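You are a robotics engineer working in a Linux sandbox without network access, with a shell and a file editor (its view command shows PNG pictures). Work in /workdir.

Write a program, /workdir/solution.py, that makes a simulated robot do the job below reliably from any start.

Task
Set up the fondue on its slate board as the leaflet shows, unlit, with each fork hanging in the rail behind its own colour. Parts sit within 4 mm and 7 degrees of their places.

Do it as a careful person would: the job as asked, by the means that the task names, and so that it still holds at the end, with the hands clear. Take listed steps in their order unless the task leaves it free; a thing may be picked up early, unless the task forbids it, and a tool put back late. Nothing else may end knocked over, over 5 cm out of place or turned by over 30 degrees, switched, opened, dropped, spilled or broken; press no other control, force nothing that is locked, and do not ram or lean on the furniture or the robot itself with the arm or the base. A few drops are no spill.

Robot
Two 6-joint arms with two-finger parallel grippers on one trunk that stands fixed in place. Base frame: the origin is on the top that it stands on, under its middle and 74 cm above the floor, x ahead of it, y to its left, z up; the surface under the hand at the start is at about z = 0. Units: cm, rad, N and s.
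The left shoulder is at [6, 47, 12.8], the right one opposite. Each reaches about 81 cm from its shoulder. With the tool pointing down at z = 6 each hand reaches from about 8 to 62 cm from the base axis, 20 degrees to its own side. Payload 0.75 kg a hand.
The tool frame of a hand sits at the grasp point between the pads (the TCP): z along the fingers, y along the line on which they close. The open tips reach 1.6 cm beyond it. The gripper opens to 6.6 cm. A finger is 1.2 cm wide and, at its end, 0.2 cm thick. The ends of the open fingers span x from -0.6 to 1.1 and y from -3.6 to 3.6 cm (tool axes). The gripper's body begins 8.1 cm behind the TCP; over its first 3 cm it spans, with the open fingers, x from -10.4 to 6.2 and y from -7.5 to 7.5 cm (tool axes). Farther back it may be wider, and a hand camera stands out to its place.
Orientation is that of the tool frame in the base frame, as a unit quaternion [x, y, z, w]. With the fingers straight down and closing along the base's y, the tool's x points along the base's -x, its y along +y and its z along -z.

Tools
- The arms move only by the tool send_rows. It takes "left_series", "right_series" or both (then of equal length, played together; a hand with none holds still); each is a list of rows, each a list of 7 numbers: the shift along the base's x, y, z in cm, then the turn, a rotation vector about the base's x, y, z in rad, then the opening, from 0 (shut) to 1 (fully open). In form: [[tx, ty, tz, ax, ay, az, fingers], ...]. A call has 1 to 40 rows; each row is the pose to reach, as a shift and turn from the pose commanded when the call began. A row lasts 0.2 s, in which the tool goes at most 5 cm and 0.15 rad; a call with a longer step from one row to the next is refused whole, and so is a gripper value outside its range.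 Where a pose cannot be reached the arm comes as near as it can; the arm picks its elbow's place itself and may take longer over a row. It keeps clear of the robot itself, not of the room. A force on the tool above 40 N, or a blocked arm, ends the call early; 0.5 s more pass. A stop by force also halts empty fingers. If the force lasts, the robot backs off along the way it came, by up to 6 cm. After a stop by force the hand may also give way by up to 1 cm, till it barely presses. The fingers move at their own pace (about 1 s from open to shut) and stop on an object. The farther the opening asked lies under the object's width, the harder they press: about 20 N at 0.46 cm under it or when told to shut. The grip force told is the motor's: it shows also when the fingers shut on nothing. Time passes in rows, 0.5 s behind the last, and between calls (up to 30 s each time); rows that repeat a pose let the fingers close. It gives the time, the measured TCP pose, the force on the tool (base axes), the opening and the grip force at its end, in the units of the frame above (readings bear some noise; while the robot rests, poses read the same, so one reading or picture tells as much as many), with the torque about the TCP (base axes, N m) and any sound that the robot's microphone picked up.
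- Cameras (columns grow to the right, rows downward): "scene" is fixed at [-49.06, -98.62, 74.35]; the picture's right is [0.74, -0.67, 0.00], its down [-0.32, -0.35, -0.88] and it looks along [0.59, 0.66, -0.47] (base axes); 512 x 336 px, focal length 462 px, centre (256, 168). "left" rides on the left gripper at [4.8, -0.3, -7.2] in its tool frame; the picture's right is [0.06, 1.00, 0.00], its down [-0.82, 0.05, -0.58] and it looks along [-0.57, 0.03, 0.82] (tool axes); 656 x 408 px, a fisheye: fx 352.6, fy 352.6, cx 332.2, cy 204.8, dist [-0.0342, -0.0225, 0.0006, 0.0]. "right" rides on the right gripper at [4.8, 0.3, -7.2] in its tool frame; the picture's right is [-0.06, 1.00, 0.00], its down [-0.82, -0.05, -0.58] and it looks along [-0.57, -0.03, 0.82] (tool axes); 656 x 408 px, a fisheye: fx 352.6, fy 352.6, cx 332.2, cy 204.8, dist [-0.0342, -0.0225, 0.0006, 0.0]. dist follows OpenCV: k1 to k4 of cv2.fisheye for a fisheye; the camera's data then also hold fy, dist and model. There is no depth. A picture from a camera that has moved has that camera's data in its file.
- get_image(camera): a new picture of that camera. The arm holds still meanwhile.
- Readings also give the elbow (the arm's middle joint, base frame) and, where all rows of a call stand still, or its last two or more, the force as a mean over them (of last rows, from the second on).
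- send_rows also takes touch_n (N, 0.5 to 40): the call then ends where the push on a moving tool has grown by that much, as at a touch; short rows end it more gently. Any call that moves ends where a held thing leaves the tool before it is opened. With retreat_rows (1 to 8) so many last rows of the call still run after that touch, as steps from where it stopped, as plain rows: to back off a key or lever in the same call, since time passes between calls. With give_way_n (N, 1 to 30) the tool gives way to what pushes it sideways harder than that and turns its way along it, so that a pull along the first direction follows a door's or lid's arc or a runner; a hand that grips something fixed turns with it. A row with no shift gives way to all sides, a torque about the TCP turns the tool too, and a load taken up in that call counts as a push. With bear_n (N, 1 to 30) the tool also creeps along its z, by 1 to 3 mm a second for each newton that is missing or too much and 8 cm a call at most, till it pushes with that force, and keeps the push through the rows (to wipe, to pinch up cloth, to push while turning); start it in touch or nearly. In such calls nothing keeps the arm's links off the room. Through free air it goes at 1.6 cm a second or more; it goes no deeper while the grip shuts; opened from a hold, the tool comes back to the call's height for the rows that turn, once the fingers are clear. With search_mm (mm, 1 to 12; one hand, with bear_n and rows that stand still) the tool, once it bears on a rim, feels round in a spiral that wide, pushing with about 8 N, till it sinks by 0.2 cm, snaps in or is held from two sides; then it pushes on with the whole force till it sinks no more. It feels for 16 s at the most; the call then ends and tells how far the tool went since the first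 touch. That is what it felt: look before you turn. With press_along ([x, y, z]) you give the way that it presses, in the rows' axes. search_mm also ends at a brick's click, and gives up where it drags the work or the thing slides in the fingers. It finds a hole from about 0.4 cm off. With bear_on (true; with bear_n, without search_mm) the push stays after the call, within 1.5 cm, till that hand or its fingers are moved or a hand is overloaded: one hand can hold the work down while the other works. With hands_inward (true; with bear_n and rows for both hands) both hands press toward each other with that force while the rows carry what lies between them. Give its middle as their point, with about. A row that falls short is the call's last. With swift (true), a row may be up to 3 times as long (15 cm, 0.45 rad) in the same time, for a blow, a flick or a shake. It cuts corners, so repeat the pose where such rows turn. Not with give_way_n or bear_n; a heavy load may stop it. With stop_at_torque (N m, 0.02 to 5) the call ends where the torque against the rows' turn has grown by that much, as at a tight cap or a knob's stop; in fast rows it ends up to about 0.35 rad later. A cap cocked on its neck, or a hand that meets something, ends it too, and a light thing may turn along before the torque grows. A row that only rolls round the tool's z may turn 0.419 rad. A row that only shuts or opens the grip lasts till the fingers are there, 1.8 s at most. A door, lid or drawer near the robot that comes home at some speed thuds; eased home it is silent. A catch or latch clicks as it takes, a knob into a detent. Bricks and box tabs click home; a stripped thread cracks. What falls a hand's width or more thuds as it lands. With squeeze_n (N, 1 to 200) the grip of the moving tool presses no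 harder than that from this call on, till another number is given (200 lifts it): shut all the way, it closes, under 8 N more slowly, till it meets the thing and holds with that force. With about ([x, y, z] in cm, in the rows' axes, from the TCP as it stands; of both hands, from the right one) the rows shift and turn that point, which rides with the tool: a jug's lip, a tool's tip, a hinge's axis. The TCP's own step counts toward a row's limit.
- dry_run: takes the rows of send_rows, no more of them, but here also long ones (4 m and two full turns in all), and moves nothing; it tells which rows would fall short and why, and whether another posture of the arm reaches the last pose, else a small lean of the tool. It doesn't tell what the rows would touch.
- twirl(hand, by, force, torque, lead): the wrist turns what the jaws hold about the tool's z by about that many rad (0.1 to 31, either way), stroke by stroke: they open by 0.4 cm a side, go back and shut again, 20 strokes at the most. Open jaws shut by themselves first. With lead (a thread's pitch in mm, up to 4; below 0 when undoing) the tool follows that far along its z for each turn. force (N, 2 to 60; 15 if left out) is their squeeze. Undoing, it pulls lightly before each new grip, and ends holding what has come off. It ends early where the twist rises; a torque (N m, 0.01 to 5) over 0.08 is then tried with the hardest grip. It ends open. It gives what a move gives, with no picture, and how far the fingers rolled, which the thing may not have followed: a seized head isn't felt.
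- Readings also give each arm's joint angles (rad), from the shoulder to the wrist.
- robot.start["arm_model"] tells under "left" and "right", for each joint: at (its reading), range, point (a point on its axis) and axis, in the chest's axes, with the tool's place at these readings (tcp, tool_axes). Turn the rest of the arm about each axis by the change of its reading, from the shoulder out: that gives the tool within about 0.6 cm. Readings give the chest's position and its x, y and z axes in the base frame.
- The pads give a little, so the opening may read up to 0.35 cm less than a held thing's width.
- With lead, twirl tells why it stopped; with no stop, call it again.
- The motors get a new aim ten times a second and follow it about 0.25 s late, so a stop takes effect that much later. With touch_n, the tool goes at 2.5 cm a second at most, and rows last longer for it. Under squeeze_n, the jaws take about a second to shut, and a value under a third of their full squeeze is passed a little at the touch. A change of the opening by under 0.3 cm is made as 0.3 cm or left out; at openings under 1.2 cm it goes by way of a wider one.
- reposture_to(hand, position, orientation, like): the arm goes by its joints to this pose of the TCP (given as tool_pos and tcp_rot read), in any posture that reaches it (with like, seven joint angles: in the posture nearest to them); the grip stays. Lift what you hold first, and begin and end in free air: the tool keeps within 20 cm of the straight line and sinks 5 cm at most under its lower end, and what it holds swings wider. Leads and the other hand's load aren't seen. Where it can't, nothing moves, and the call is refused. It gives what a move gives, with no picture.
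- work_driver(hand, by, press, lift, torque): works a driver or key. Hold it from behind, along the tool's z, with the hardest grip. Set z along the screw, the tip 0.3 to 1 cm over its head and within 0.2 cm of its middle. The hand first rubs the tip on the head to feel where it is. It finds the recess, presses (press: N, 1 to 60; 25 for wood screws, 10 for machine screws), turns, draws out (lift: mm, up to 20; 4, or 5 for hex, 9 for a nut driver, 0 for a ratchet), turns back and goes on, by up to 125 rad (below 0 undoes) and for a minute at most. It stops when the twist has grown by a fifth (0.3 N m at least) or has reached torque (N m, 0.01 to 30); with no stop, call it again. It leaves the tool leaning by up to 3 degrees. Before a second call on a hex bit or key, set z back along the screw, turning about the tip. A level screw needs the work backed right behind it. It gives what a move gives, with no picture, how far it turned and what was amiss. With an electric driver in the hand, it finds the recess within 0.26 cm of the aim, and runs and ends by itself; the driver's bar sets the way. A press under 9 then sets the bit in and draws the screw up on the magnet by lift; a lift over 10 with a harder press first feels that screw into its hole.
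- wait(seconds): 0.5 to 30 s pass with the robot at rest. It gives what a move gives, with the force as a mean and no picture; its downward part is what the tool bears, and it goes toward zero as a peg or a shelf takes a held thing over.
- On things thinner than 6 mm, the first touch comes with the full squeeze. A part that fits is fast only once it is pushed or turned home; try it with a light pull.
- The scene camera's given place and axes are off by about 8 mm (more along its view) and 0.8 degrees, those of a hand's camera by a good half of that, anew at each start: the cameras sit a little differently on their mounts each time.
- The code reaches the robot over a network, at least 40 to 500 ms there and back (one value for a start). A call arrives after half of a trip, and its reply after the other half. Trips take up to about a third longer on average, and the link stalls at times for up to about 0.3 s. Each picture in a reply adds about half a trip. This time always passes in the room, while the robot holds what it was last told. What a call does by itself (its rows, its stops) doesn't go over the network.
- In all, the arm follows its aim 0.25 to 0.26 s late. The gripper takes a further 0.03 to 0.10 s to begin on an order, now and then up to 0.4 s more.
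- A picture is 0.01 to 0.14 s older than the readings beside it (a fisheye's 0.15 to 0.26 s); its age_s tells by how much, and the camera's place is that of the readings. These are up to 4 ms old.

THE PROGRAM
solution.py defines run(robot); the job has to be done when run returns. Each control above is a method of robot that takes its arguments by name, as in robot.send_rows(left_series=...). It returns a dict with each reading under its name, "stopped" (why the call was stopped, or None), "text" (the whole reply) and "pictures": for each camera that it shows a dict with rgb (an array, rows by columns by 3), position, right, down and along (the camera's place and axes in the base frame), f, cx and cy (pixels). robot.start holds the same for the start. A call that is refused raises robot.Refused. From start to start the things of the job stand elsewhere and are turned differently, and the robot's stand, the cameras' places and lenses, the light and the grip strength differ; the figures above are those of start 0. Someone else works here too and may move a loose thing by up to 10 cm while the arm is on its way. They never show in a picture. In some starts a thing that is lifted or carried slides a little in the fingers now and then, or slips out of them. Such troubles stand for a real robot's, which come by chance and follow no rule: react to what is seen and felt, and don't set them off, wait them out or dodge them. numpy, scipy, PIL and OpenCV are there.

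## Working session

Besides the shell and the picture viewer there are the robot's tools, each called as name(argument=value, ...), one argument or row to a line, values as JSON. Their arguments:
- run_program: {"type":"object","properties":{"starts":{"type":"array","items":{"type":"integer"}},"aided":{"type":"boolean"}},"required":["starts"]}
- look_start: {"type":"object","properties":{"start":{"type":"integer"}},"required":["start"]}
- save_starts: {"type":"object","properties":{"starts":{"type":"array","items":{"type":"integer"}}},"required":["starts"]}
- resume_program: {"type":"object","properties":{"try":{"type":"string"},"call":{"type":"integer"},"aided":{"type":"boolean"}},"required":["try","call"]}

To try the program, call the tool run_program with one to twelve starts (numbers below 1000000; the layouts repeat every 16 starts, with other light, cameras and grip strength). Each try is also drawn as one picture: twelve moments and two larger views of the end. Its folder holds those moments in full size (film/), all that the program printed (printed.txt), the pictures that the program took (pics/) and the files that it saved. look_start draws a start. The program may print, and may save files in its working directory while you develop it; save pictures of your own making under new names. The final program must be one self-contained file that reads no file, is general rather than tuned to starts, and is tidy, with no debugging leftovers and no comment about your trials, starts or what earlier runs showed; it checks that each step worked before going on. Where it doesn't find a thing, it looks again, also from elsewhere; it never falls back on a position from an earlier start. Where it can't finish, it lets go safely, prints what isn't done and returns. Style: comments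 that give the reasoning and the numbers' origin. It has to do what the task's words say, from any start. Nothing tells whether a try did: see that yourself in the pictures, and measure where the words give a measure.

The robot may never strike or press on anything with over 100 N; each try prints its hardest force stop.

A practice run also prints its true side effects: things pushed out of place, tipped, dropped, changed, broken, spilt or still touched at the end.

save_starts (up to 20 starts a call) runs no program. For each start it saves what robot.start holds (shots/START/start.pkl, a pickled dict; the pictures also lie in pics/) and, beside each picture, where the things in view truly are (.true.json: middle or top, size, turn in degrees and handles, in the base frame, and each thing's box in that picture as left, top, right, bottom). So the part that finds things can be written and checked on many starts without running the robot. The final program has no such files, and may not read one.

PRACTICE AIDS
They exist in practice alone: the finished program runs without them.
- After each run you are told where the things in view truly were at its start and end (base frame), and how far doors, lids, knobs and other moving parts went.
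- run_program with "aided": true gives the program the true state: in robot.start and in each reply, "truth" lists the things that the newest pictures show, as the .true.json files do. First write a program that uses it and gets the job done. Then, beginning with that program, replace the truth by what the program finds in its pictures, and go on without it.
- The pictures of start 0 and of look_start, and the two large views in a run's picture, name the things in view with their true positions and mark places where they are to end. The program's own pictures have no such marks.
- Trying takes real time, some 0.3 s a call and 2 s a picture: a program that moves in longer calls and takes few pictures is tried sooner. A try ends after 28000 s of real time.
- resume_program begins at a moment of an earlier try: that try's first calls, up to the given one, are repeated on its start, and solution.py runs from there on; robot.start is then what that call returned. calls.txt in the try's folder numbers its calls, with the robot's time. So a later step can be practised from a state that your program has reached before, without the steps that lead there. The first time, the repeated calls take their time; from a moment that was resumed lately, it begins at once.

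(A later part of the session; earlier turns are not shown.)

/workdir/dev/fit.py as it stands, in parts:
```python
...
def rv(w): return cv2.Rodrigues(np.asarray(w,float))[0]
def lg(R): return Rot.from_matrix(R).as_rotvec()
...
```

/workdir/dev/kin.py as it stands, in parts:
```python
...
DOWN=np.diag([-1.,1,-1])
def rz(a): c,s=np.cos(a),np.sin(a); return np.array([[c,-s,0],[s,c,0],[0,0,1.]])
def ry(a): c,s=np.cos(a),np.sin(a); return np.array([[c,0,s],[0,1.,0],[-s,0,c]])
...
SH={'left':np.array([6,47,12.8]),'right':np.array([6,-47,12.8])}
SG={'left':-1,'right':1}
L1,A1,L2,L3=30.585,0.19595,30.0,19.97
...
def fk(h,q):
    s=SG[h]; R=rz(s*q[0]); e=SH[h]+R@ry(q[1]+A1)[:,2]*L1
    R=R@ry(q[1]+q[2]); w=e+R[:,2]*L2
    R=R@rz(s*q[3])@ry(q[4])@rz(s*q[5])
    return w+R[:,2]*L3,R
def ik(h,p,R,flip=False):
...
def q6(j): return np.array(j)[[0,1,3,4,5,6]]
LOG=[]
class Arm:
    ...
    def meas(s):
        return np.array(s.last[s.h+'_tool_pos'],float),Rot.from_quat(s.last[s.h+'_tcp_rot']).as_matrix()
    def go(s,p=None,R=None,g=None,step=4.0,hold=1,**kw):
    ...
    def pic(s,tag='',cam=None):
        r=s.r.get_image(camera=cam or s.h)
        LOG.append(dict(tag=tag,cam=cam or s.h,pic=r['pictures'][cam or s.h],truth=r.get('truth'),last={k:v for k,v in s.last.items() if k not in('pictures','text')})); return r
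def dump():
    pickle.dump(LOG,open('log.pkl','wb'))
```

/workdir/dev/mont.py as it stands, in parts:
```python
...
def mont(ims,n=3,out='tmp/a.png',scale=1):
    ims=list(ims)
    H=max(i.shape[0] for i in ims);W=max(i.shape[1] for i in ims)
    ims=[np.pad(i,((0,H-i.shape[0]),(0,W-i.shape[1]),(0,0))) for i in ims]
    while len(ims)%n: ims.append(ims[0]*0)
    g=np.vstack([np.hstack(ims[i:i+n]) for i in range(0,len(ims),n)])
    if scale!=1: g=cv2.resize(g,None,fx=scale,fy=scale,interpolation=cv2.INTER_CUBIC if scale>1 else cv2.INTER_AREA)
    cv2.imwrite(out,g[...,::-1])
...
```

```bash
cd /workdir; cat > dev/kf2.py <<'E'
from fit import *
from scipy.optimize import least_squares
np.set_printoptions(precision=2,suppress=True,linewidth=190)
G=pickle.load(open('tmp/G.pkl','rb'))
def chain(h,q):
    s=SG[h];R1=rz(s*q[0]);e=SH[h]+R1@ry(q[1]+A1)[:,2]*L1;R3=R1@ry(q[1]+q[2]);w=e+R3[:,2]*L2;R4=R3@rz(s*q[3]);R5=R4@ry(q[4]);R=R5@rz(s*q[5])
    ax=[s*R1[:,2],R1[:,1],R1[:,1],s*R3[:,2],R4[:,1],s*R[:,2]];pt=[SH[h],SH[h],e,e,w,w]
    ms=[(1,.8,(SH[h]+e)/2),(2,.9,(e+w)/2),(5,.9,w+R[:,2]*8-R[:,0]*1)]
    return np.array([sum(np.cross(c-pt[j],[0,0,-.098*m])@ax[j] for k,m,c in ms if k>=j) for j in range(6)])
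for rows in G:
    for i,r in enumerate(rows): r['tau']=chain(r['h'],r['q']);r['dir']=np.sign(r['q']-rows[i-1]['q'])*(i>0)
def pred(r,x):
    q=r['q']+x['off']+x['sag']*r['tau']+x['bl']*np.tanh(r['tau']/.05)+x['dir']*r['dir']+x['gain']*(r['q']-[.8,.2,1.3,0,1.3,0])
    p,R=fk(r['h'],q);p=p+x['base'];R=rv(x['brot'])@R
    return R@rv(x['mr'])@r['Rm'],p+R@(r['tm']+x['mt'])
SZ=dict(off=6,sag=6,bl=6,dir=6,gain=6,base=3,brot=3,mr=3,mt=3);SIG=dict(off=.05,sag=.02,bl=.02,dir=.02,gain=.03,base=.5,brot=.05,mr=.01,mt=.5)
def fitm(rows,ks,show):
    def un(v):
        x={k:np.zeros(n) for k,n in SZ.items()};i=0
        for k in ks:x[k]=v[i:i+SZ[k]]*SIG[k];i+=SZ[k]
        return x
    def err(v):
        x=un(v);o=[]
        for r in rows:
            R,T=pred(r,x);c=np.array([0,-5,27]);o.append(np.r_[np.degrees(lg(r['Rt']@R.T)),10*(r['Tt']+r['Rt']@c-T-R@c)])
        return np.array(o)
    s=least_squares(lambda v:np.r_[(err(v)/[.15,.15,.15,.5,.5,.5]).ravel(),v],np.zeros(sum(SZ[k] for k in ks)),loss='soft_l1',f_scale=2)
    x=un(s.x);print(np.sqrt((err(s.x)**2).mean(0)),*[f"{k} {x[k]*(1 if k in('base','mt') else 57.3)}" for k in show])
if __name__=='__main__':
  for ks,show in ((['off','mr','mt'],['off','mr','mt']),(['off','mr','mt','base'],['off','base']),(['off','mr','mt','base','sag'],['sag']),(['off','mr','mt','base','bl'],['bl']),(['off','mr','mt','base','dir'],['dir']),(['off','mr','mt','base','gain'],['gain'])):
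    print(ks)
    for rows in G: fitm(rows,ks,show)
E
export OMP_NUM_THREADS=1; python3 dev/kf2.py
```

```text
['off', 'mr', 'mt']
[0.25 0.28 0.12 0.77 0.83 1.02] off [-1.21  0.32 -0.14  1.54  2.11 -1.81] mr [0.07 0.18 0.02] mt [-0.37  0.47  0.19]
[0.26 0.31 0.11 0.47 0.75 0.72] off [ 2.76  0.97 -0.62 -7.73 -0.24  1.7 ] mr [ 0.62 -0.22  0.02] mt [-0.54  0.47  0.89]
[0.16 0.18 0.09 0.6  0.9  0.89] off [ 1.26 -0.33  0.39 -1.81 -1.93 -1.19] mr [-0.32 -0.53  0.09] mt [ 0.62 -0.38  0.6 ]
[0.14 0.17 0.08 0.45 0.58 0.61] off [-1.1  -0.6   0.29  3.15 -0.2  -1.27] mr [-0.08 -0.03 -0.05] mt [-0.47 -0.05  0.55]
[0.08 0.11 0.06 0.28 0.23 0.34] off [-0.64  0.08 -0.04  0.84  0.91  1.6 ] mr [ 0.19  0.31 -0.02] mt [ 0.91 -0.41 -0.39]
[0.21 0.24 0.11 0.65 0.84 1.25] off [ 0.11  0.23 -0.11 -1.72  1.19 -2.84] mr [-0.38  0.07 -0.07] mt [ 0.07 -0.26 -0.48]
['off', 'mr', 'mt', 'base']
[0.12 0.16 0.11 0.33 0.4  0.42] off [-0.25  0.08  0.24  1.58  2.24 -0.95] base [ 1.    0.3  -0.03]
[0.15 0.18 0.09 0.36 0.51 0.47] off [ 1.92  0.38  0.08 -7.73 -0.32  0.98] base [-0.52  0.92 -0.13]
[0.08 0.1  0.08 0.32 0.24 0.33] off [ 1.18  0.05 -0.43 -1.84 -1.76 -1.24] base [-0.35  0.29 -0.22]
[0.14 0.15 0.07 0.42 0.34 0.44] off [-0.97 -0.38 -0.16  3.13 -0.09 -1.13] base [-0.05 -0.25 -0.16]
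[0.07 0.1  0.05 0.19 0.15 0.24] off [-0.81  0.02  0.12  0.85  0.9   1.44] base [-0.07 -0.18  0.05]
[0.06 0.07 0.07 0.18 0.2  0.26] off [ 0.92 -0.3   0.64 -1.67  1.21 -2.12] base [ 1.04 -0.01  0.05]
['off', 'mr', 'mt', 'base', 'sag']
[0.12 0.14 0.11 0.33 0.41 0.4 ] sag [-0.   -0.01 -0.01 -0.25 -0.22  0.01]
[0.17 0.16 0.09 0.38 0.43 0.46] sag [-0.    0.01  0.09 -0.43 -0.53  0.31]
[0.08 0.09 0.07 0.32 0.25 0.29] sag [ 0.    0.   -0.13  0.22  0.22  0.07]
[0.14 0.13 0.07 0.38 0.37 0.41] sag [ 0.    0.01 -0.04  0.11 -0.32  0.1 ]
[0.06 0.09 0.05 0.18 0.17 0.24] sag [ 0.   -0.    0.06 -0.16 -0.08  0.12]
[0.06 0.06 0.07 0.2  0.2  0.26] sag [ 0.    0.   -0.    0.11 -0.04  0.06]
['off', 'mr', 'mt', 'base', 'bl']
[0.12 0.15 0.11 0.32 0.4  0.43] bl [ 0.    0.01  0.03 -0.01  0.02  0.01]
[0.15 0.18 0.09 0.38 0.5  0.47] bl [ 0.    0.05  0.01 -0.03 -0.68  0.03]
[0.08 0.1  0.07 0.34 0.23 0.34] bl [-0.    0.01 -0.06  0.03  0.01  0.01]
[0.14 0.15 0.07 0.39 0.33 0.44] bl [ 0.   -0.05 -0.02  0.04 -0.44  0.01]
[0.07 0.1  0.05 0.18 0.16 0.24] bl [-0.    0.    0.02 -0.01  0.01  0.01]
[0.06 0.07 0.07 0.19 0.2  0.26] bl [-0.   -0.04  0.09  0.01  0.12  0.02]
['off', 'mr', 'mt', 'base', 'dir']
[0.12 0.15 0.1  0.34 0.37 0.4 ] dir [ 0.02 -0.01 -0.01  0.01  0.02 -0.02]
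[0.15 0.18 0.09 0.36 0.5  0.45] dir [ 0.01 -0.02 -0.02  0.03 -0.02  0.03]
[0.08 0.1  0.08 0.29 0.24 0.31] dir [-0.01 -0.02 -0.03 -0.03 -0.01 -0.01]
[0.14 0.14 0.07 0.43 0.33 0.43] dir [-0.01  0.01  0.02 -0.03  0.03 -0.02]
[0.06 0.1  0.05 0.19 0.16 0.23] dir [ 0.   -0.    0.    0.01  0.01  0.01]
[0.06 0.06 0.06 0.19 0.2  0.25] dir [-0.01 -0.01 -0.01 -0.01  0.    0.02]
['off', 'mr', 'mt', 'base', 'gain']
[0.1  0.14 0.11 0.29 0.41 0.41] gain [ 0.14  0.06  0.05  0.16  0.16 -0.02]
[0.15 0.15 0.1  0.44 0.44 0.46] gain [-0.42 -0.28 -0.15  0.21 -0.07 -0.01]
[0.08 0.08 0.07 0.32 0.23 0.3 ] gain [ 0.01 -0.05 -0.15 -0.15 -0.03  0.02]
[0.14 0.13 0.07 0.43 0.34 0.4 ] gain [-0.08  0.02 -0.04 -0.17  0.07 -0.03]
[0.06 0.08 0.05 0.18 0.16 0.25] gain [ 0.09  0.02  0.01  0.11  0.04 -0.01]
[0.06 0.06 0.06 0.19 0.2  0.25] gain [-0.    0.07  0.05 -0.06  0.06  0.04]
```

```bash
cd /workdir; python3 - <<'E'
s=open('dev/kin.py').read()
import re
s=re.sub(r"        print\(s.h,'t'.*\n","        LOG.append(dict(tag='go',h=s.h,p=p,R=R,kw=kw,last={k:v for k,v in s.last.items() if k not in('pictures',)}))\n",s)
open('dev/kin.py','w').write(s)
E
cat dev/kin.py - > solution.py <<'E'
def run(robot):
    a=Arm(robot,'right'); l=Arm(robot,'left')
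    l.go([25,40,30])
    for arm,p,R in ((a,[38,-10,25],rz(.8)@ry(-.6)@DOWN),(l,[48,20,27],rz(0)@ry(-1.4)@DOWN)):
        arm.go(p,R); q=ik(arm.h,arm.p,arm.R)
        st=np.array([.002,.002,.003,.005,.005,.005])
        for k in [1]*12+[-1]*18+[1]*16:
            q=q+k*st; arm.go(*fk(arm.h,q),hold=0)
        for k in range(3): arm.go(hold=10)
    a.go([20,-24,5],DOWN,g=0)
    a.go([20,-24,-1.5],touch_n=4,step=.3)
    a.go(hold=2)
    a.go(a.p+[0,0,4])
    a.go(hold=2,bear_n=5)
    a.go(hold=10,bear_n=5)
    a.go(a.p+[0,0,4])
    dump()
E
```

```text
(no output)
```

run_program(
  starts=[0,3],
)

```text
start 0: the program ran to its end; ended at 105 s after 108 calls; force stops 0; side effects: none; picture: runs/006_start0/film.png
truly, at the start (base frame, cm): fondue board middle [41.3, 3.6, 6.3], turned -89.0 degrees; burner holder middle [13.3, 4.3, 1.1], turned -38.0 degrees; fuel tin middle [25.7, 3.4, 1.6], turned 113.0 degrees; flame regulator middle [22.5, -9.7, 0.9], turned -116.0 degrees; pot stand middle [36.6, 27.4, 3.5], turned -95.0 degrees; fondue pot middle [54.8, 33.8, 3.6], turned -109.0 degrees; splash guard middle [27.8, 49.7, 1.1], turned 148.0 degrees; fondue fork middle [34.3, -33.7, 1.8], turned -89.0 degrees; fondue fork middle [34.0, -21.1, 1.8], turned -89.0 degrees; fondue fork middle [34.5, -42.1, 1.8], turned -89.0 degrees; fondue fork middle [34.1, -25.3, 1.8], turned -89.0 degrees; fondue fork middle [34.4, -37.9, 1.8], turned -89.0 degrees; fondue fork middle [34.2, -29.5, 1.8], turned -89.0 degrees; fork rest middle [35.6, -31.5, 0.8], turned -89.0 degrees
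truly, at the end (base frame, cm): fondue board middle [41.3, 3.6, 6.3], turned -89.0 degrees; burner holder middle [13.3, 4.3, 1.1], turned -38.0 degrees; fuel tin middle [25.7, 3.4, 1.6], turned 113.0 degrees; flame regulator middle [22.5, -9.7, 0.9], turned -116.0 degrees; pot stand middle [36.6, 27.4, 3.5], turned -95.0 degrees; fondue pot middle [54.8, 33.8, 3.6], turned -109.0 degrees; splash guard middle [27.8, 49.7, 1.1], turned 148.0 degrees; fondue fork middle [34.3, -33.7, 1.8], turned -89.0 degrees; fondue fork middle [34.0, -21.1, 1.8], turned -89.0 degrees; fondue fork middle [34.5, -42.1, 1.8], turned -89.0 degrees; fondue fork middle [34.1, -25.3, 1.8], turned -89.0 degrees; fondue fork middle [34.4, -37.9, 1.8], turned -89.0 degrees; fondue fork middle [34.2, -29.5, 1.8], turned -89.0 degrees; fork rest middle [35.6, -31.5, 0.8], turned -89.0 degrees

start 3: the program ran to its end; ended at 135 s after 108 calls; force stops 0; side effects: none; picture: runs/006_start3/film.png
truly, at the start (base frame, cm): fondue board middle [36.2, 0.8, 6.3], turned -95.0 degrees; burner holder middle [32.3, 22.3, 1.1], turned 112.0 degrees; fuel tin middle [12.9, 11.4, 1.6], turned -114.0 degrees; flame regulator middle [15.5, -2.5, 0.9], turned -112.0 degrees; pot stand middle [10.2, 27.4, 3.5], turned -143.0 degrees; fondue pot middle [53.5, 31.0, 3.6], turned 46.0 degrees; splash guard middle [29.9, 42.5, 1.1], turned 99.0 degrees; fondue fork middle [36.9, -32.9, 1.8], turned -90.0 degrees; fondue fork middle [36.9, -20.3, 1.8], turned -90.0 degrees; fondue fork middle [36.9, -41.3, 1.8], turned -90.0 degrees; fondue fork middle [36.9, -24.5, 1.8], turned -90.0 degrees; fondue fork middle [36.9, -37.1, 1.8], turned -90.0 degrees; fondue fork middle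 [36.9, -28.7, 1.8], turned -90.0 degrees; fork rest middle [38.2, -30.8, 0.8], turned -90.0 degrees; leaflet middle [65.0, -31.6, 13.3], turned -86.0 degrees
truly, at the end (base frame, cm): fondue board middle [36.2, 0.8, 6.3], turned -95.0 degrees; burner holder middle [32.3, 22.3, 1.1], turned 112.0 degrees; fuel tin middle [12.9, 11.4, 1.6], turned -114.0 degrees; flame regulator middle [15.5, -2.5, 0.9], turned -112.0 degrees; pot stand middle [10.2, 27.4, 3.5], turned -143.0 degrees; fondue pot middle [53.5, 31.0, 3.6], turned 46.0 degrees; splash guard middle [29.9, 42.5, 1.1], turned 99.0 degrees; fondue fork middle [36.9, -32.9, 1.8], turned -90.0 degrees; fondue fork middle [36.9, -20.3, 1.8], turned -90.0 degrees; fondue fork middle [36.9, -41.3, 1.8], turned -90.0 degrees; fondue fork middle [36.9, -24.5, 1.8], turned -90.0 degrees; fondue fork middle [36.9, -37.1, 1.8], turned -90.0 degrees; fondue fork middle [36.9, -28.7, 1.8], turned -90.0 degrees; fork rest middle [38.2, -30.8, 0.8], turned -90.0 degrees; leaflet middle [65.0, -31.6, 13.3], turned -86.0 degrees
```

```bash
cd /workdir; python3 -c "import matplotlib" ; cat > dev/fr.py <<'E'
from fit import *
import sys
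np.set_printoptions(precision=2,suppress=True,linewidth=190)
L=pickle.load(open(sys.argv[1]+'/log.pkl','rb'))
def jac(h,q):
    p,R=fk(h,q);return np.array([np.r_[(fk(h,q+e*1e-6)[0]-p)/100,lg(fk(h,q+e*1e-6)[1]@R.T)]/1e-6 for e in np.eye(6)]).T
for i in eval(sys.argv[2]):
    l=L[i];h=l['h'];r=l['last'];qc=ik(h,l['p'],l['R']);q=q6(r[h+'_joint angles'])
    if i%50==0:q0=qc
    tau=jac(h,q).T@np.r_[r[h+'_wrist_force'],r[h+'_torque']]
    print(i,r['t'],((qc-q0)*1000).round().astype(int)[[0,2,3]],((q-q0)*1000).round().astype(int),tau,np.array(r[h+'_tool_pos']))
for l in L[100:]:
    r=l['last'];print(l['p'],l['kw'],r['t'],r['right_tool_pos'],r['right_wrist_force'],r['stopped'],[x for x in r['text'].split('\n') if not x.startswith(('t:','left_','right_','chest','right joints'))])
E
python3 dev/fr.py runs/006_start0 "list(range(0,50))"
```

```text
0 2.6 [0 0 0] [-18  12 -32  13  17 -17] [ 0.19  0.21 -1.94  0.12 -1.56  0.01] [25.29 40.04 30.71]
1 4.9 [ 513 -241  -42] [ 511  546 -241  -32 -901 -269] [ 0.25  0.28 -2.32  0.1  -1.54  0.05] [38.   -9.88 24.34]
2 5.7 [ 515 -238  -37] [ 511  546 -239  -23 -899 -270] [-0.17 -0.05 -1.78 -0.19 -1.4  -0.07] [37.88 -9.83 24.28]
3 6.4 [ 517 -235  -32] [ 511  546 -234  -14 -898 -270] [ 0.51  0.19 -2.13  0.07 -1.74 -0.06] [37.7  -9.87 24.02]
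4 7.2 [ 519 -232  -27] [ 512  546 -232  -11 -889 -260] [-0.02  0.04 -1.23  0.05 -1.07  0.02] [37.5  -9.94 23.84]
5 7.9 [ 521 -229  -22] [ 512  546 -229   -6 -882 -258] [-0.31 -0.46 -1.89 -0.21 -1.3  -0.07] [ 37.3  -10.    23.67]
6 8.7 [ 523 -226  -17] [ 514  546 -224    0 -880 -258] [-0.07 -0.06 -0.57 -0.12 -0.57 -0.05] [37.11 -9.97 23.43]
7 9.4 [ 525 -223  -12] [ 514  546 -220    3 -880 -258] [ 0.21 -0.97 -2.22 -0.03 -1.29 -0.05] [36.96 -9.99 23.23]
8 10.3 [ 527 -220   -7] [ 521  546 -217    3 -868 -237] [-0.47 -0.78 -0.84 -0.13 -0.47  0.02] [36.54 -9.95 23.05]
9 11.1 [ 529 -217   -2] [ 521  546 -206    8 -868 -237] [-0.05 -0.91 -1.99 -0.17 -0.83 -0.11] [ 36.3  -10.06  22.56]
10 11.8 [ 531 -214    3] [ 523  546 -204   13 -864 -236] [-0.37 -0.73  0.3  -0.26  0.31 -0.09] [ 36.17 -10.06  22.53]
11 12.6 [ 533 -211    8] [ 526  549 -204   15 -854 -223] [ 0.03 -0.21  1.03 -0.04  0.62 -0.05] [ 35.91 -10.02  22.28]
12 13.3 [ 535 -208   13] [ 528  549 -203   26 -852 -223] [ 0.07 -0.66 -0.5  -0.08 -0.14 -0.07] [35.7  -9.95 22.13]
13 14.1 [ 537 -205   18] [ 528  549 -199   33 -849 -223] [-0.11 -0.86 -0.32 -0.18 -0.09 -0.08] [35.5  -9.99 21.95]
14 14.8 [ 535 -208   13] [ 528  549 -199   33 -849 -223] [-0.14 -0.86 -1.19 -0.01 -0.31  0.03] [35.51 -9.98 21.96]
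15 15.6 [ 533 -211    8] [ 528  549 -199   26 -850 -223] [0.23 0.24 1.33 0.22 1.02 0.08] [ 35.63 -10.03  21.97]
16 16.3 [ 531 -214    3] [ 528  549 -199   20 -856 -223] [0.37 1.19 2.68 0.23 1.47 0.1 ] [ 35.79 -10.    22.06]
17 17.1 [ 529 -217   -2] [ 525  549 -203   17 -857 -236] [0.11 0.55 2.22 0.16 1.52 0.08] [ 35.97 -10.05  22.16]
18 17.8 [ 527 -220   -7] [ 525  549 -208    8 -863 -236] [-0.06  1.13  2.18  0.14  1.21  0.1 ] [36.22 -9.98 22.42]
19 18.6 [ 525 -223  -12] [ 521  549 -211    5 -868 -239] [0.36 1.2  1.45 0.23 0.72 0.09] [ 36.48 -10.    22.6 ]
20 19.3 [ 523 -226  -17] [ 518  549 -213    5 -871 -255] [-0.38  1.01  1.77 -0.02  1.01  0.08] [ 36.69 -10.03  22.76]
21 20.1 [ 521 -229  -22] [ 518  549 -222    0 -875 -255] [-0.04  1.67  2.42  0.12  1.03  0.08] [36.9  -9.92 23.14]
22 20.8 [ 519 -232  -27] [ 516  549 -224   -6 -882 -258] [0.21 1.52 2.05 0.17 0.92 0.08] [37.16 -9.93 23.29]
23 21.7 [ 517 -235  -32] [ 512  549 -225  -14 -892 -267] [ 0.28  1.46  0.26  0.17 -0.34  0.04] [37.51 -9.95 23.46]
24 22.4 [ 515 -238  -37] [ 511  551 -227  -18 -892 -274] [0.32 2.04 1.04 0.22 0.06 0.05] [ 37.59 -10.    23.48]
25 23.2 [ 513 -241  -42] [ 511  551 -231  -23 -894 -276] [0.21 2.14 1.02 0.17 0.11 0.06] [ 37.76 -10.01  23.66]
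26 23.9 [ 511 -244  -47] [ 507  546 -232  -27 -906 -279] [ 0.02  1.6  -0.21  0.11 -0.54  0.06] [ 38.05 -10.04  24.05]
27 24.7 [ 509 -247  -52] [ 505  544 -232  -32 -908 -281] [ 0.02  1.76  0.44  0.11 -0.13  0.06] [ 38.17 -10.06  24.23]
28 25.4 [ 507 -250  -57] [ 502  544 -239  -34 -912 -297] [-0.21  2.2   1.37  0.06  0.34  0.08] [ 38.44 -10.09  24.52]
29 26.2 [ 505 -253  -62] [ 502  544 -243  -44 -915 -297] [0.15 1.96 0.97 0.22 0.16 0.11] [ 38.65 -10.1   24.73]
30 27.0 [ 503 -256  -67] [ 500  542 -246  -48 -925 -297] [ 0.17  1.78 -0.01  0.18 -0.47  0.09] [ 38.86 -10.03  25.05]
31 27.8 [ 501 -259  -72] [ 497  539 -246  -51 -927 -300] [ 0.42  2.1   0.79  0.23 -0.05  0.04] [ 39.02 -10.19  25.25]
32 28.5 [ 503 -256  -67] [ 497  539 -246  -51 -927 -300] [-0.18  1.25 -0.24 -0.03 -0.46 -0.  ] [ 39.02 -10.18  25.26]
33 29.2 [ 505 -253  -62] [ 497  539 -246  -46 -924 -300] [ 0.25  0.86 -0.62 -0.03 -0.91 -0.07] [ 38.9  -10.17  25.21]
34 30.0 [ 507 -250  -57] [ 498  539 -246  -39 -922 -300] [-0.08  0.23 -1.99 -0.14 -1.62 -0.05] [ 38.8  -10.1   25.21]
35 30.8 [ 509 -247  -52] [ 500  539 -243  -34 -918 -298] [ 0.37 -0.99 -3.18 -0.02 -1.96 -0.05] [ 38.59 -10.09  25.01]
36 31.5 [ 511 -244  -47] [ 504  539 -239  -30 -913 -284] [ 0.17 -0.08 -2.43 -0.09 -1.86 -0.07] [ 38.34 -10.04  24.81]
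37 32.2 [ 513 -241  -42] [ 504  539 -236  -23 -906 -283] [ 0.08  0.18 -0.76 -0.07 -0.78 -0.07] [ 38.13 -10.12  24.58]
38 33.0 [ 515 -238  -37] [ 505  539 -229  -20 -905 -281] [-0.63 -0.51 -2.83 -0.31 -1.65 -0.03] [ 37.94 -10.11  24.32]
39 33.8 [ 517 -235  -32] [ 512  539 -229  -18 -894 -263] [-0.26  0.43  0.41 -0.   -0.04  0.05] [ 37.51 -10.02  24.18]
40 34.5 [ 519 -232  -27] [ 512  539 -227  -13 -891 -262] [-0.09 -0.53 -1.47 -0.11 -0.99 -0.02] [ 37.4  -10.02  24.08]
41 35.3 [ 521 -229  -22] [ 512  539 -224   -6 -889 -262] [-0.17 -0.86 -1.47 -0.14 -0.89 -0.04] [ 37.25 -10.02  23.91]
42 36.0 [ 523 -226  -17] [ 514  539 -224    0 -880 -262] [-0.25 -1.1  -0.77 -0.2  -0.33 -0.08] [ 37.03 -10.05  23.78]
43 36.8 [ 525 -223  -12] [ 518  539 -224    0 -877 -248] [-0.29 -1.1  -0.97 -0.15 -0.43 -0.03] [36.85 -9.99 23.72]
44 37.5 [ 527 -220   -7] [ 518  542 -218    5 -866 -246] [-0.46 -0.73  0.11 -0.27  0.18 -0.06] [ 36.61 -10.08  23.3 ]
45 38.3 [ 529 -217   -2] [ 523  542 -215    8 -866 -232] [-0.3  -1.5  -1.31 -0.02 -0.56  0.03] [36.33 -9.96 23.11]
46 39.0 [ 531 -214    3] [ 525  544 -208   13 -864 -230] [-0.13 -1.27 -1.37 -0.17 -0.57 -0.07] [36.14 -9.97 22.85]
47 39.8 [ 533 -211    8] [ 526  548 -206   20 -852 -230] [-0.52 -0.32  0.6  -0.31  0.37 -0.05] [ 35.86 -10.02  22.45]
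48 42.5 [ 533 -211    8] [ 526  548 -206   20 -852 -230] [-0.09 -0.27  0.88 -0.15  0.51 -0.09] [ 35.85 -10.02  22.41]
49 45.2 [ 533 -211    8] [ 526  548 -206   22 -852 -230] [ 0.27 -0.36  0.94 -0.02  0.6  -0.07] [ 35.85 -10.02  22.41]
[47.22 20.58 24.57] {} 94.2 [35.85, -10.01, 22.4] [-2.5, -4.3, -0.7] None ["left joints allow a turn about the tool's z of: [5.061, -1.047]"]
[ 20. -24.   5.] {} 96.3 [19.93, -24.28, 5.4] [5.0, 7.1, -0.7] None []
[ 20.  -24.   -1.5] {'touch_n': 4} 97.7 [19.8, -24.43, 4.81] [-0.8, -1.3, -4.5] stopped in row 4 (right hand): the force on the tool changed by as much as was asked; the commanded pose now lies on the row's line, as far along as the tool got ["stopped in row 4 (right hand): the force on the tool changed by as much as was asked; the commanded pose now lies on the row's line, as far along as the tool got"]
[ 20.  -24.   -1.5] {} 98.9 [19.8, -24.43, 4.81] [1.1, 2.7, -3.2] None []
[ 20.  -24.    2.5] {} 99.8 [19.66, -24.46, 8.59] [1.3, 1.5, -6.0] None []
[ 20.  -24.    2.5] {'bear_n': 5} 101.0 [19.82, -24.19, 8.59] [0.2, 0.7, 3.5] None []
[ 20.  -24.    2.5] {'bear_n': 5} 103.8 [19.82, -24.12, 6.66] [0.7, 0.6, 3.9] None []
[ 20.  -24.    6.5] {} 104.7 [19.71, -24.44, 9.87] [0.0, 1.1, -5.4] None []Traceback (most recent call last):
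  File "<string>", line 1, in <module>
    import matplotlib
ModuleNotFoundError: No module named 'matplotlib'
```

```bash
cd /workdir; cat > dev/plot.py <<'E'
import numpy as np,cv2
def plot(series,title='',W=600,H=260,ylim=None):
    im=np.full((H,W,3),255,'u1');cols=[(220,0,0),(0,150,0),(0,0,230),(0,0,0),(200,120,0),(150,0,200)]
    lo,hi=ylim or (min(np.min(s) for s in series),max(np.max(s) for s in series));hi+=1e-9
    Y=lambda v:(H-15-(np.array(v)-lo)/(hi-lo)*(H-35)).astype(int)
    if lo<0<hi: cv2.line(im,(0,int(Y(0.))),(W,int(Y(0.))),(200,200,200))
    for s,c in zip(series,cols):
        P=np.c_[np.linspace(5,W-5,len(s)).astype(int),Y(s)];cv2.polylines(im,[P.astype('i4')],False,c)
        for p in P: cv2.circle(im,tuple(int(v) for v in p),2,c,-1)
    cv2.putText(im,f'{title} [{lo:.3f},{hi:.3f}]',(5,14),0,.5,(0,0,0));im[:,0]=0;im[0]=0;return im
E
cat > dev/fr2.py <<'E'
from fit import *;from plot import *
ims=[]
for s in (0,3):
  L=pickle.load(open(f'runs/006_start{s}/log.pkl','rb'))
  for a in (1,51):
    l=L[a:a+50];h=l[0]['h']
    e=np.array([np.array(x['last'][h+'_tool_pos'])-x['p'] for x in l]);ims.append(plot(e.T,'pos err'))
    e=np.array([lg(Rot.from_quat(x['last'][h+'_tcp_rot']).as_matrix()@x['R'].T) for x in l]);ims.append(plot(e.T,'rot err'))
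    e=np.array([x['last'][h+'_wrist_force'] for x in l]);ims.append(plot(e.T,'F'))
mont(ims,3)
E
python3 dev/fr2.py
```

```text
(no output)
```

View /workdir/tmp/a.png

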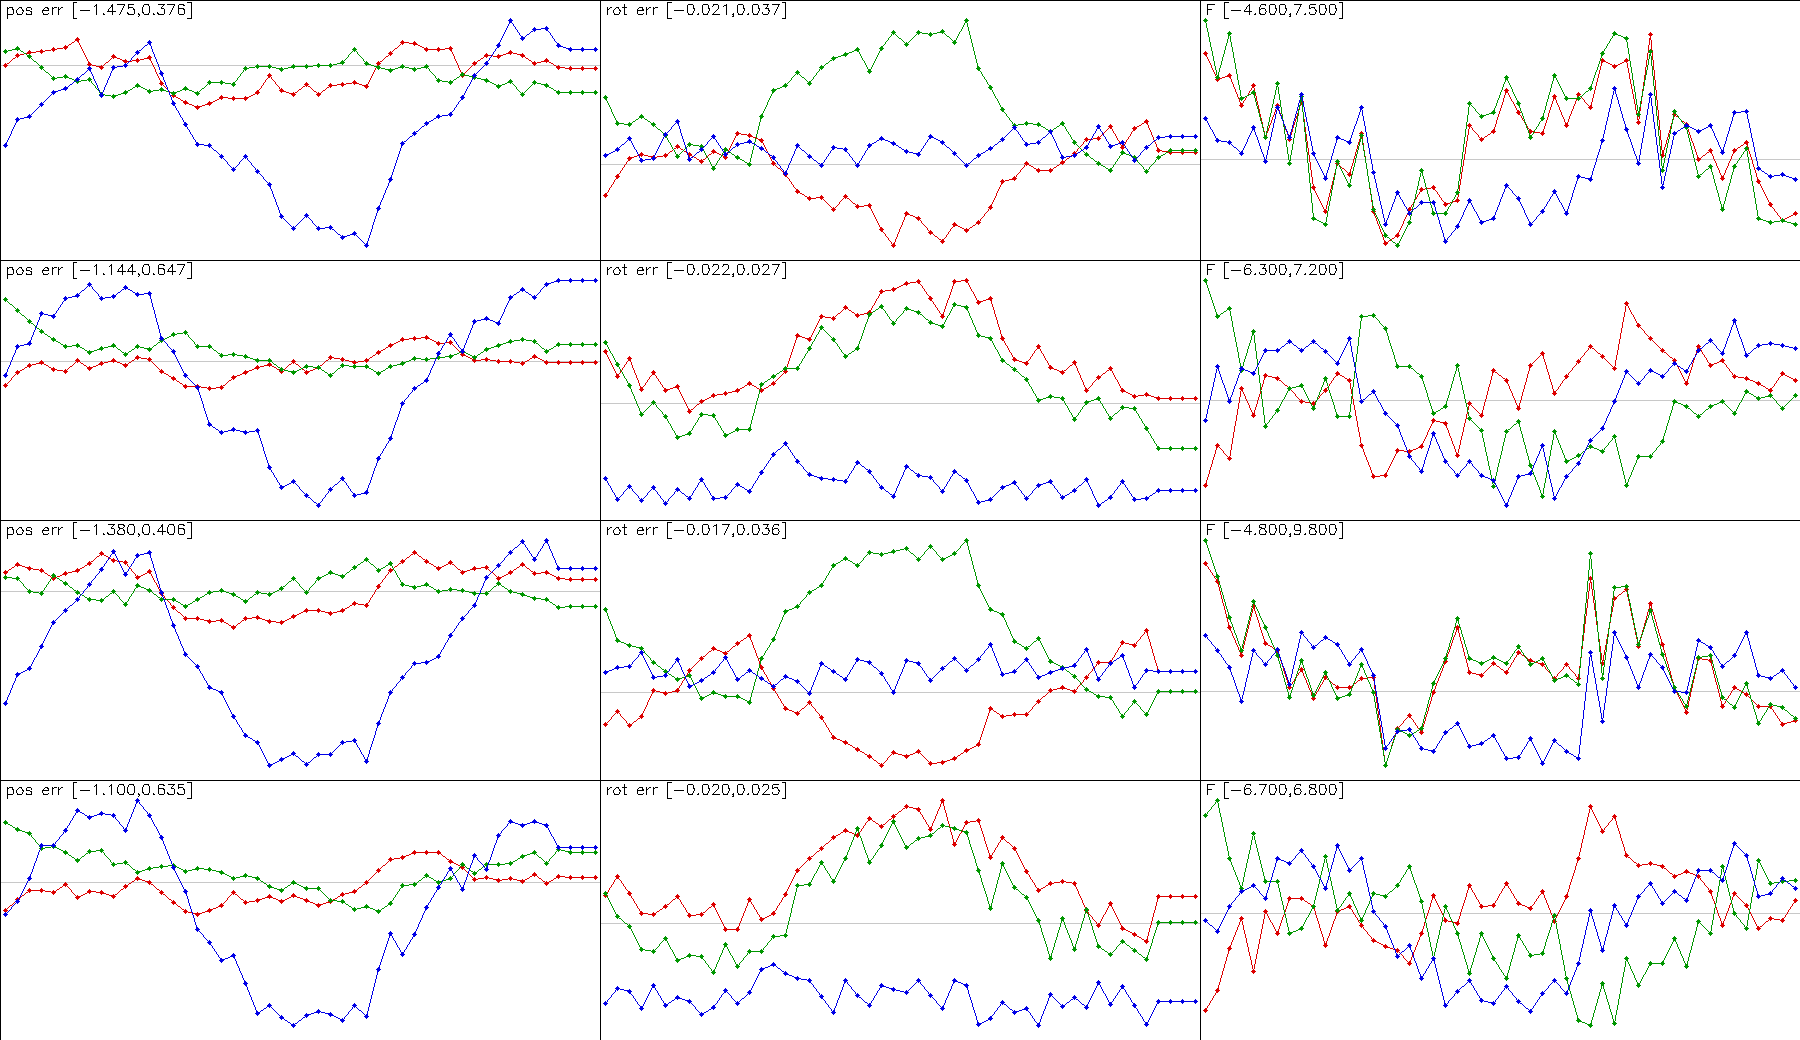

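```bash
cd /workdir; cat dev/kin.py - > solution.py <<'E'
def run(robot):
    a=Arm(robot,'right'); l=Arm(robot,'left')
    l.go([25,40,30]); rng=np.random.default_rng(0)
    for k in range(24):
        while True:
            p=np.array([42,-8,27])+rng.uniform(-6,6,3)*[1,1,.6]; R=rz(rng.uniform(-.2,.2))@ry(-rng.uniform(1.3,1.6))@DOWN if k<16 else rz(rng.uniform(.4,1.2))@ry(-rng.uniform(.4,.8))@DOWN
            q=ik('right',p,R)
            if q is not None and q[2]>.6: break
        tip=np.array([13.,0,0]) if k<16 else np.zeros(3)
        a.go(p,R,hold=0); goal=p+R@tip; LOG[-1].update(k=k,goal=goal,tip=tip)
        for i in range(9):
            pm,Rm=a.meas(); e=goal-pm-Rm@tip
            a.go(a.p+e*[1,1,.5 if k%2 else 0],hold=0); LOG[-1].update(k=k,goal=goal,tip=tip)
    l.go([30,18,24],rz(-1.3)@ry(-1.1)@DOWN); l.go([30,18,24],rz(-1.57)@ry(-1.25)@DOWN)
    a.go([40,-12,20],rz(0)@ry(-1.57)@DOWN,g=.3); l.last=a.last; l.pic('grip')
    a.go([40,-12,20],rz(0)@ry(-1.57)@DOWN@rz(1.57),g=.3); l.last=a.last; l.pic('grip')
    a.go(g=1,hold=5); l.last=a.last; l.pic('grip')
    l.go([32,18,24],rz(-2.4)@ry(-1.25)@DOWN); l.pic('pole')
    dump()
E
```

```text
(no output)
```

run_program(
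  starts=[3],
)

```text
start 3: the program ran to its end; ended at 280 s after 251 calls; force stops 0; side effects: none; picture: runs/007_start3/film.png
truly, at the start (base frame, cm): fondue board middle [36.2, 0.8, 6.3], turned -95.0 degrees; burner holder middle [32.3, 22.3, 1.1], turned 112.0 degrees; fuel tin middle [12.9, 11.4, 1.6], turned -114.0 degrees; flame regulator middle [15.5, -2.5, 0.9], turned -112.0 degrees; pot stand middle [10.2, 27.4, 3.5], turned -143.0 degrees; fondue pot middle [53.5, 31.0, 3.6], turned 46.0 degrees; splash guard middle [29.9, 42.5, 1.1], turned 99.0 degrees; fondue fork middle [36.9, -32.9, 1.8], turned -90.0 degrees; fondue fork middle [36.9, -20.3, 1.8], turned -90.0 degrees; fondue fork middle [36.9, -41.3, 1.8], turned -90.0 degrees; fondue fork middle [36.9, -24.5, 1.8], turned -90.0 degrees; fondue fork middle [36.9, -37.1, 1.8], turned -90.0 degrees; fondue fork middle [36.9, -28.7, 1.8], turned -90.0 degrees; fork rest middle [38.2, -30.8, 0.8], turned -90.0 degrees; leaflet middle [65.0, -31.6, 13.3], turned -86.0 degrees
truly, at the end (base frame, cm): fondue board middle [36.2, 0.8, 6.3], turned -95.0 degrees; burner holder middle [32.3, 22.3, 1.1], turned 112.0 degrees; fuel tin middle [12.9, 11.4, 1.6], turned -114.0 degrees; flame regulator middle [15.5, -2.5, 0.9], turned -112.0 degrees; pot stand middle [10.2, 27.4, 3.5], turned -143.0 degrees; fondue pot middle [53.5, 31.0, 3.6], turned 46.0 degrees; splash guard middle [29.9, 42.5, 1.1], turned 99.0 degrees; fondue fork middle [36.9, -32.9, 1.8], turned -90.0 degrees; fondue fork middle [36.9, -20.3, 1.8], turned -90.0 degrees; fondue fork middle [36.9, -41.3, 1.8], turned -90.0 degrees; fondue fork middle [36.9, -24.5, 1.8], turned -90.0 degrees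; fondue fork middle [36.9, -37.1, 1.8], turned -90.0 degrees; fondue fork middle [36.9, -28.7, 1.8], turned -90.0 degrees; fork rest middle [38.2, -30.8, 0.8], turned -90.0 degrees; leaflet middle [65.0, -31.6, 13.3], turned -86.0 degrees
```

```bash
cd /workdir; cat > dev/fr3.py <<'E'
from fit import *
np.set_printoptions(precision=1,suppress=True,linewidth=190)
A=pickle.load(open(f'runs/007_start3/log.pkl','rb'));L=[l for l in A if 'k' in l]
def ms(l): return np.array(l['last']['right_tool_pos']),Rot.from_quat(l['last']['right_tcp_rot']).as_matrix()
for k in range(24):
    e=np.array([ms(l)[0]+ms(l)[1]@l['tip']-l['goal'] for l in L if l['k']==k])*10
    print(k,' '.join(f'{x:4.1f},{y:4.1f}' for x,y,z in e), e[[0,-1],2])
for k in (2,5,18):
  for l in L[k*10:k*10+10]:
    q=q6(l['last']['right_joint angles']);qc=ik('right',l['p'],l['R'])
    if l is L[k*10]:q0=qc
    print(((qc-q0)*1000),((q-q0)*1000).round(),(fk('right',q)[0]-ms(l)[0])*10)
mont([l['pic']['rgb'][::-1,::-1] for l in A if 'pic' in l],2,scale=1.3)
E
python3 dev/fr3.py
```

```text
0 -1.6,-3.2  1.9, 1.3  1.9, 1.1 -0.0, 0.0 -0.3, 0.2 -0.6,-0.1 -0.5,-0.2 -0.5,-0.0  0.3,-0.7  0.3,-0.6 [-4.2 -5. ]
1 -2.0,-2.4  0.7, 2.3  1.1, 1.9  0.8, 0.7  0.2,-1.0  0.2,-1.0  0.2,-1.0  0.2,-1.0 -1.1,-0.3 -1.0, 0.1 [-19.5   1.3]
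2  4.8, 1.0 -0.4,-1.6 -1.1,-1.4 -2.7,-0.4 -1.3, 0.4 -1.0, 0.7  0.6,-0.1  0.5,-0.3  0.5,-0.3  0.7,-0.0 [-7.8 -4.8]
3 -1.2,-2.2 -0.3,-0.7  0.2,-0.1  0.7, 1.0  0.7, 1.0  0.7, 1.0  0.2,-0.3  0.2,-0.5  0.2,-0.5  0.1,-1.1 [-1.9 -1.3]
4 -0.1, 1.6 -0.5,-0.6 -0.4,-0.6  0.2,-0.9  0.8,-1.1  0.5,-0.9 -0.6,-0.4 -0.0, 0.1 -0.0, 0.1 -0.0, 0.1 [-3.5 -3.8]
5 -1.5,-0.9  0.4, 0.7  0.4, 0.6  0.3, 0.6  0.3, 0.7  0.3, 0.7  0.1,-0.4  0.1,-0.4 -0.4,-1.2 -0.3,-1.1 [-2.9 -2.3]
6  2.6,-1.5  0.6,-0.5 -0.8,-0.3 -0.9,-0.3 -0.8,-0.3 -0.8,-0.5 -0.6, 0.1 -0.6, 0.3 -0.0, 1.0  0.9, 0.5 [-10.6  -8.4]
7 -0.3,-1.3 -0.1, 0.2 -0.4,-0.2 -0.4, 0.0 -0.0, 0.6 -0.1, 0.1 -0.1, 0.1 -0.1, 0.1  0.9,-0.4  0.9,-0.6 [-13.9   1.2]
8 -0.7,-4.0  2.2, 0.5 -0.2, 1.4 -0.2, 1.3 -0.4, 1.1  0.4, 0.3  0.4, 0.3  0.1,-0.8  0.1,-0.8 -0.3,-0.7 [-2.8 -5.4]
9 -2.4,-2.0  0.8, 1.0  1.3, 0.6  1.1, 0.5  1.1,-0.2  0.8, 0.0 -0.2,-0.2 -0.7,-0.6 -1.1,-0.6 -0.3, 0.4 [-3.9  0.4]
10  3.1,-3.6 -1.5, 1.1 -1.6, 1.1 -0.2, 0.2  0.4,-0.2  0.9, 0.4  0.9, 0.5  0.8, 0.7 -1.2, 1.0 -0.9, 0.8 [-14.9 -11.4]
11  1.8, 0.6  1.0,-1.3 -0.7,-1.2  0.1,-0.3  0.1,-0.2 -0.5,-0.2  0.1, 0.7  0.1, 1.0  0.1, 1.0  0.0, 1.1 [-7.5  0.5]
12  0.8,-0.4  0.6,-0.1  0.5,-0.4  0.3,-0.3 -1.0, 0.5 -1.3,-0.5 -0.9,-0.9 -0.9,-0.8 -0.2,-1.4  0.3,-0.5 [-7.1 -6.5]
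13 -0.3,-3.2  0.9,-0.9 -0.4, 0.1 -0.4, 0.4 -0.6, 0.5  0.5, 0.2  0.5, 0.3  0.5, 0.3  0.5, 0.3  0.5, 0.3 [-8.4 -0.1]
14 -0.2,-6.0  1.5, 2.1  1.5, 2.0 -0.6, 2.0 -1.4, 0.3 -1.5,-0.0 -0.1,-1.2  0.5,-0.8  0.6,-0.8  0.2,-0.1 [-2.9 -7. ]
15  5.3, 3.2 -0.9,-0.0 -1.5,-0.9 -1.8,-1.9 -0.8,-0.5 -1.0,-0.5  0.4,-0.6  0.5,-0.2  0.5,-0.2  0.5,-0.2 [-9.  2.]
16 -0.3,-2.2  0.4, 0.9  0.5, 1.0  0.5, 1.1 -0.0, 0.5 -0.0, 0.5  0.2, 0.2  0.2, 0.2  0.2, 0.2 -0.3,-0.5 [-4.2 -9.7]
17 -1.8,-0.1 -0.0, 0.8  2.0,-0.3  2.2,-0.6  0.2, 0.6 -0.0, 0.6 -0.5, 0.1 -0.9,-0.8 -0.7,-1.0 -0.7,-1.0 [-3.2  2.7]
18  0.9,-2.4 -1.2, 0.2 -0.6, 1.1 -0.5, 1.2  0.1, 0.8  1.5,-1.4  1.5,-1.4 -0.5, 0.7 -0.5, 0.7 -0.5, 0.6 [ 1.  -4.5]
19  4.1, 1.4 -0.4,-0.3 -0.6,-0.3 -1.2,-0.4 -0.6,-0.4 -0.1,-0.1  0.4, 0.1  1.0, 0.3  0.9, 0.0  0.9, 0.0 [-16.4  -1.4]
20  4.8, 4.0 -0.4,-0.6 -0.5,-0.7 -0.2,-0.6 -0.1,-0.7 -0.1,-0.7 -0.5,-0.1 -0.5,-0.1 -0.4,-0.1 -0.1,-0.1 [-13.3  -8.1]
21 -1.1,-0.1 -0.2,-0.9  1.1, 0.8  1.0, 0.9  0.8, 1.0  0.3, 0.5  0.1, 0.7 -0.2, 0.3 -0.2,-0.2 -0.3,-0.4 [-3.7 -2.3]
22  3.6, 4.5 -0.9, 0.5 -0.4,-0.5 -0.4,-0.5 -0.4,-0.5 -0.4,-0.5 -0.4,-0.4 -0.4,-0.4 -0.3,-0.3 -0.3,-0.3 [-7.3 -7.5]
23  0.5, 2.3  0.4, 2.1  1.9, 0.2  0.9,-0.6 -0.2,-2.0 -1.8,-0.7 -1.4,-0.3  0.7, 0.8  0.6, 0.5  0.2, 0.0 [-2.5 -4.7]
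[0. 0. 0. 0. 0. 0.] [ -9.  20.   1. -18. -19.   1.] [ 0.5 -0.4  0. ]
[ 9.  -9.9 14.6  1.5  8.8  4.4] [  2.   8.  19. -13.  -9.  -1.] [-0.5  0.3  0. ]
[ 9.9 -4.9  7.3  2.6  9.5  1.9] [  4.   8.  20. -13.  -7.   1.] [-0.5  0.4 -0.2]
[ 9.2  0.6 -0.8  3.2  8.7 -0.7] [  5.   8.  20. -11.  -4.   1.] [ 0.4 -0.7 -0.2]
[ 4.   5.7 -8.4  2.2  3.6 -3.1] [  4.   8.  13. -11.  -5.  -1.] [ 0.1 -0.3 -0.1]
[ 0.9  6.5 -9.6  1.3  0.7 -3.3] [  4.   8.  12. -11.  -5.  -1.] [ 0.1 -0.3 -0. ]
[-1.8  6.1 -9.   0.3 -1.9 -3. ] [ -0.   8.  10. -11.  -9.  -3.] [-0.1 -0.1 -0.1]
[-0.5  5.6 -8.3  0.7 -0.6 -2.8] [ -0.   8.  10. -11.  -9.  -3.] [-0.1 -0.1 -0.1]
[ 0.9  5.6 -8.3  1.2  0.7 -2.9] [ -0.   8.  10. -11.  -9.  -3.] [-0.1 -0.1 -0.2]
[ 2.4  5.6 -8.3  1.7  2.1 -2.9] [ -0.   8.   8. -11.  -9.  -3.] [-0.  -0.  -0.1]
[0. 0. 0. 0. 0. 0.] [ 4. -0. 12. -6. -4. -6.] [-0.3  0.2 -0.7]
[ -2.4   3.5 -10.4   2.5  -2.4  -7.6] [  0.   3.  -3.  -3.  -8. -13.] [ 0.  -0.1  0.6]
[-2.   0.5 -7.4  2.5 -2.1 -7.4] [  0.   3.  -3.  -3.  -8. -13.] [ 0.  -0.2  0.6]
[-1.6 -2.2 -4.7  2.6 -1.6 -7.5] [  0.   5.  -3.  -3.  -8. -13.] [ 0.2  0.1 -0.5]
[-1.4 -4.8 -2.2  2.7 -1.4 -7.6] [  0.   5.  -3.  -3.  -8. -15.] [ 0.2  0.  -0.5]
[-1.2 -7.6  0.7  2.7 -1.3 -7.6] [  0.   5.  -3.  -3.  -8. -15.] [ 0.2  0.  -0.5]
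[ -1.1 -10.5   3.6   2.7  -1.1  -7.5] [  0.   5.   2.  -3.  -8. -15.] [-0.   0.2 -0.5]
[ -0.7 -10.3  -1.2   4.9  -0.8 -12.6] [  0.   5.   2.  -3.  -8. -15.] [-0.   0.2 -0.5]
[ -0.2 -10.1  -6.1   7.   -0.4 -17.7] [  0.   5.   2.   1.  -8. -20.] [ 0.1  0.1 -0.7]
[ -0.1  -6.8 -16.6  10.1  -0.3 -25.5] [  0.   3.  -2.   2.  -8. -27.] [-0.1 -0.1  0.8]
[0. 0. 0. 0. 0. 0.] [ -9.  -4.   2.  18.   8. -15.] [-0.2 -0.5  0.2]
[ 5.   3.6 -5.7 -4.9  0.3  7.4] [ -3.   2.   2.  22.   4. -11.] [-0.1  0.5 -0.2]
[  2.9   6.4 -10.   -3.6   2.5   5.3] [-3.  7. -2. 22.  6. -9.] [-0.2  0.2  0.6]
[ 0.2  5.  -7.9 -1.1  2.6  1.6] [-3.  9. -2. 22.  6. -9.] [-0.1  0.3 -0.7]
[-2.4  3.1 -4.9  1.5  2.5 -2.3] [ -5.   9.  -2.  22.   6. -13.] [ 0.2 -0.1 -0.8]
[-3.6  0.6 -0.9  3.   1.5 -4.5] [-10.   9.  -2.  27.  10. -20.] [-0.   0.2 -0.9]
[ 0.7 -0.2  0.3 -0.6 -0.3  0.8] [-10.   9.  -2.  27.  10. -20.] [-0.   0.2 -0.8]
[ 5.  -0.9  1.4 -4.2 -2.1  6.2] [ -5.   9.  -2.  25.   8. -16.] [ 0.2  0.1 -0.1]
[ 3.1 -1.5  2.3 -2.4 -1.8  3.6] [ -5.   9.  -2.  25.   8. -15.] [ 0.2  0.1 -0. ]
[ 1.2 -2.1  3.2 -0.7 -1.5  1.1] [ -5.   9.   0.  25.   8. -16.] [-0.   0.  -0.9]
```

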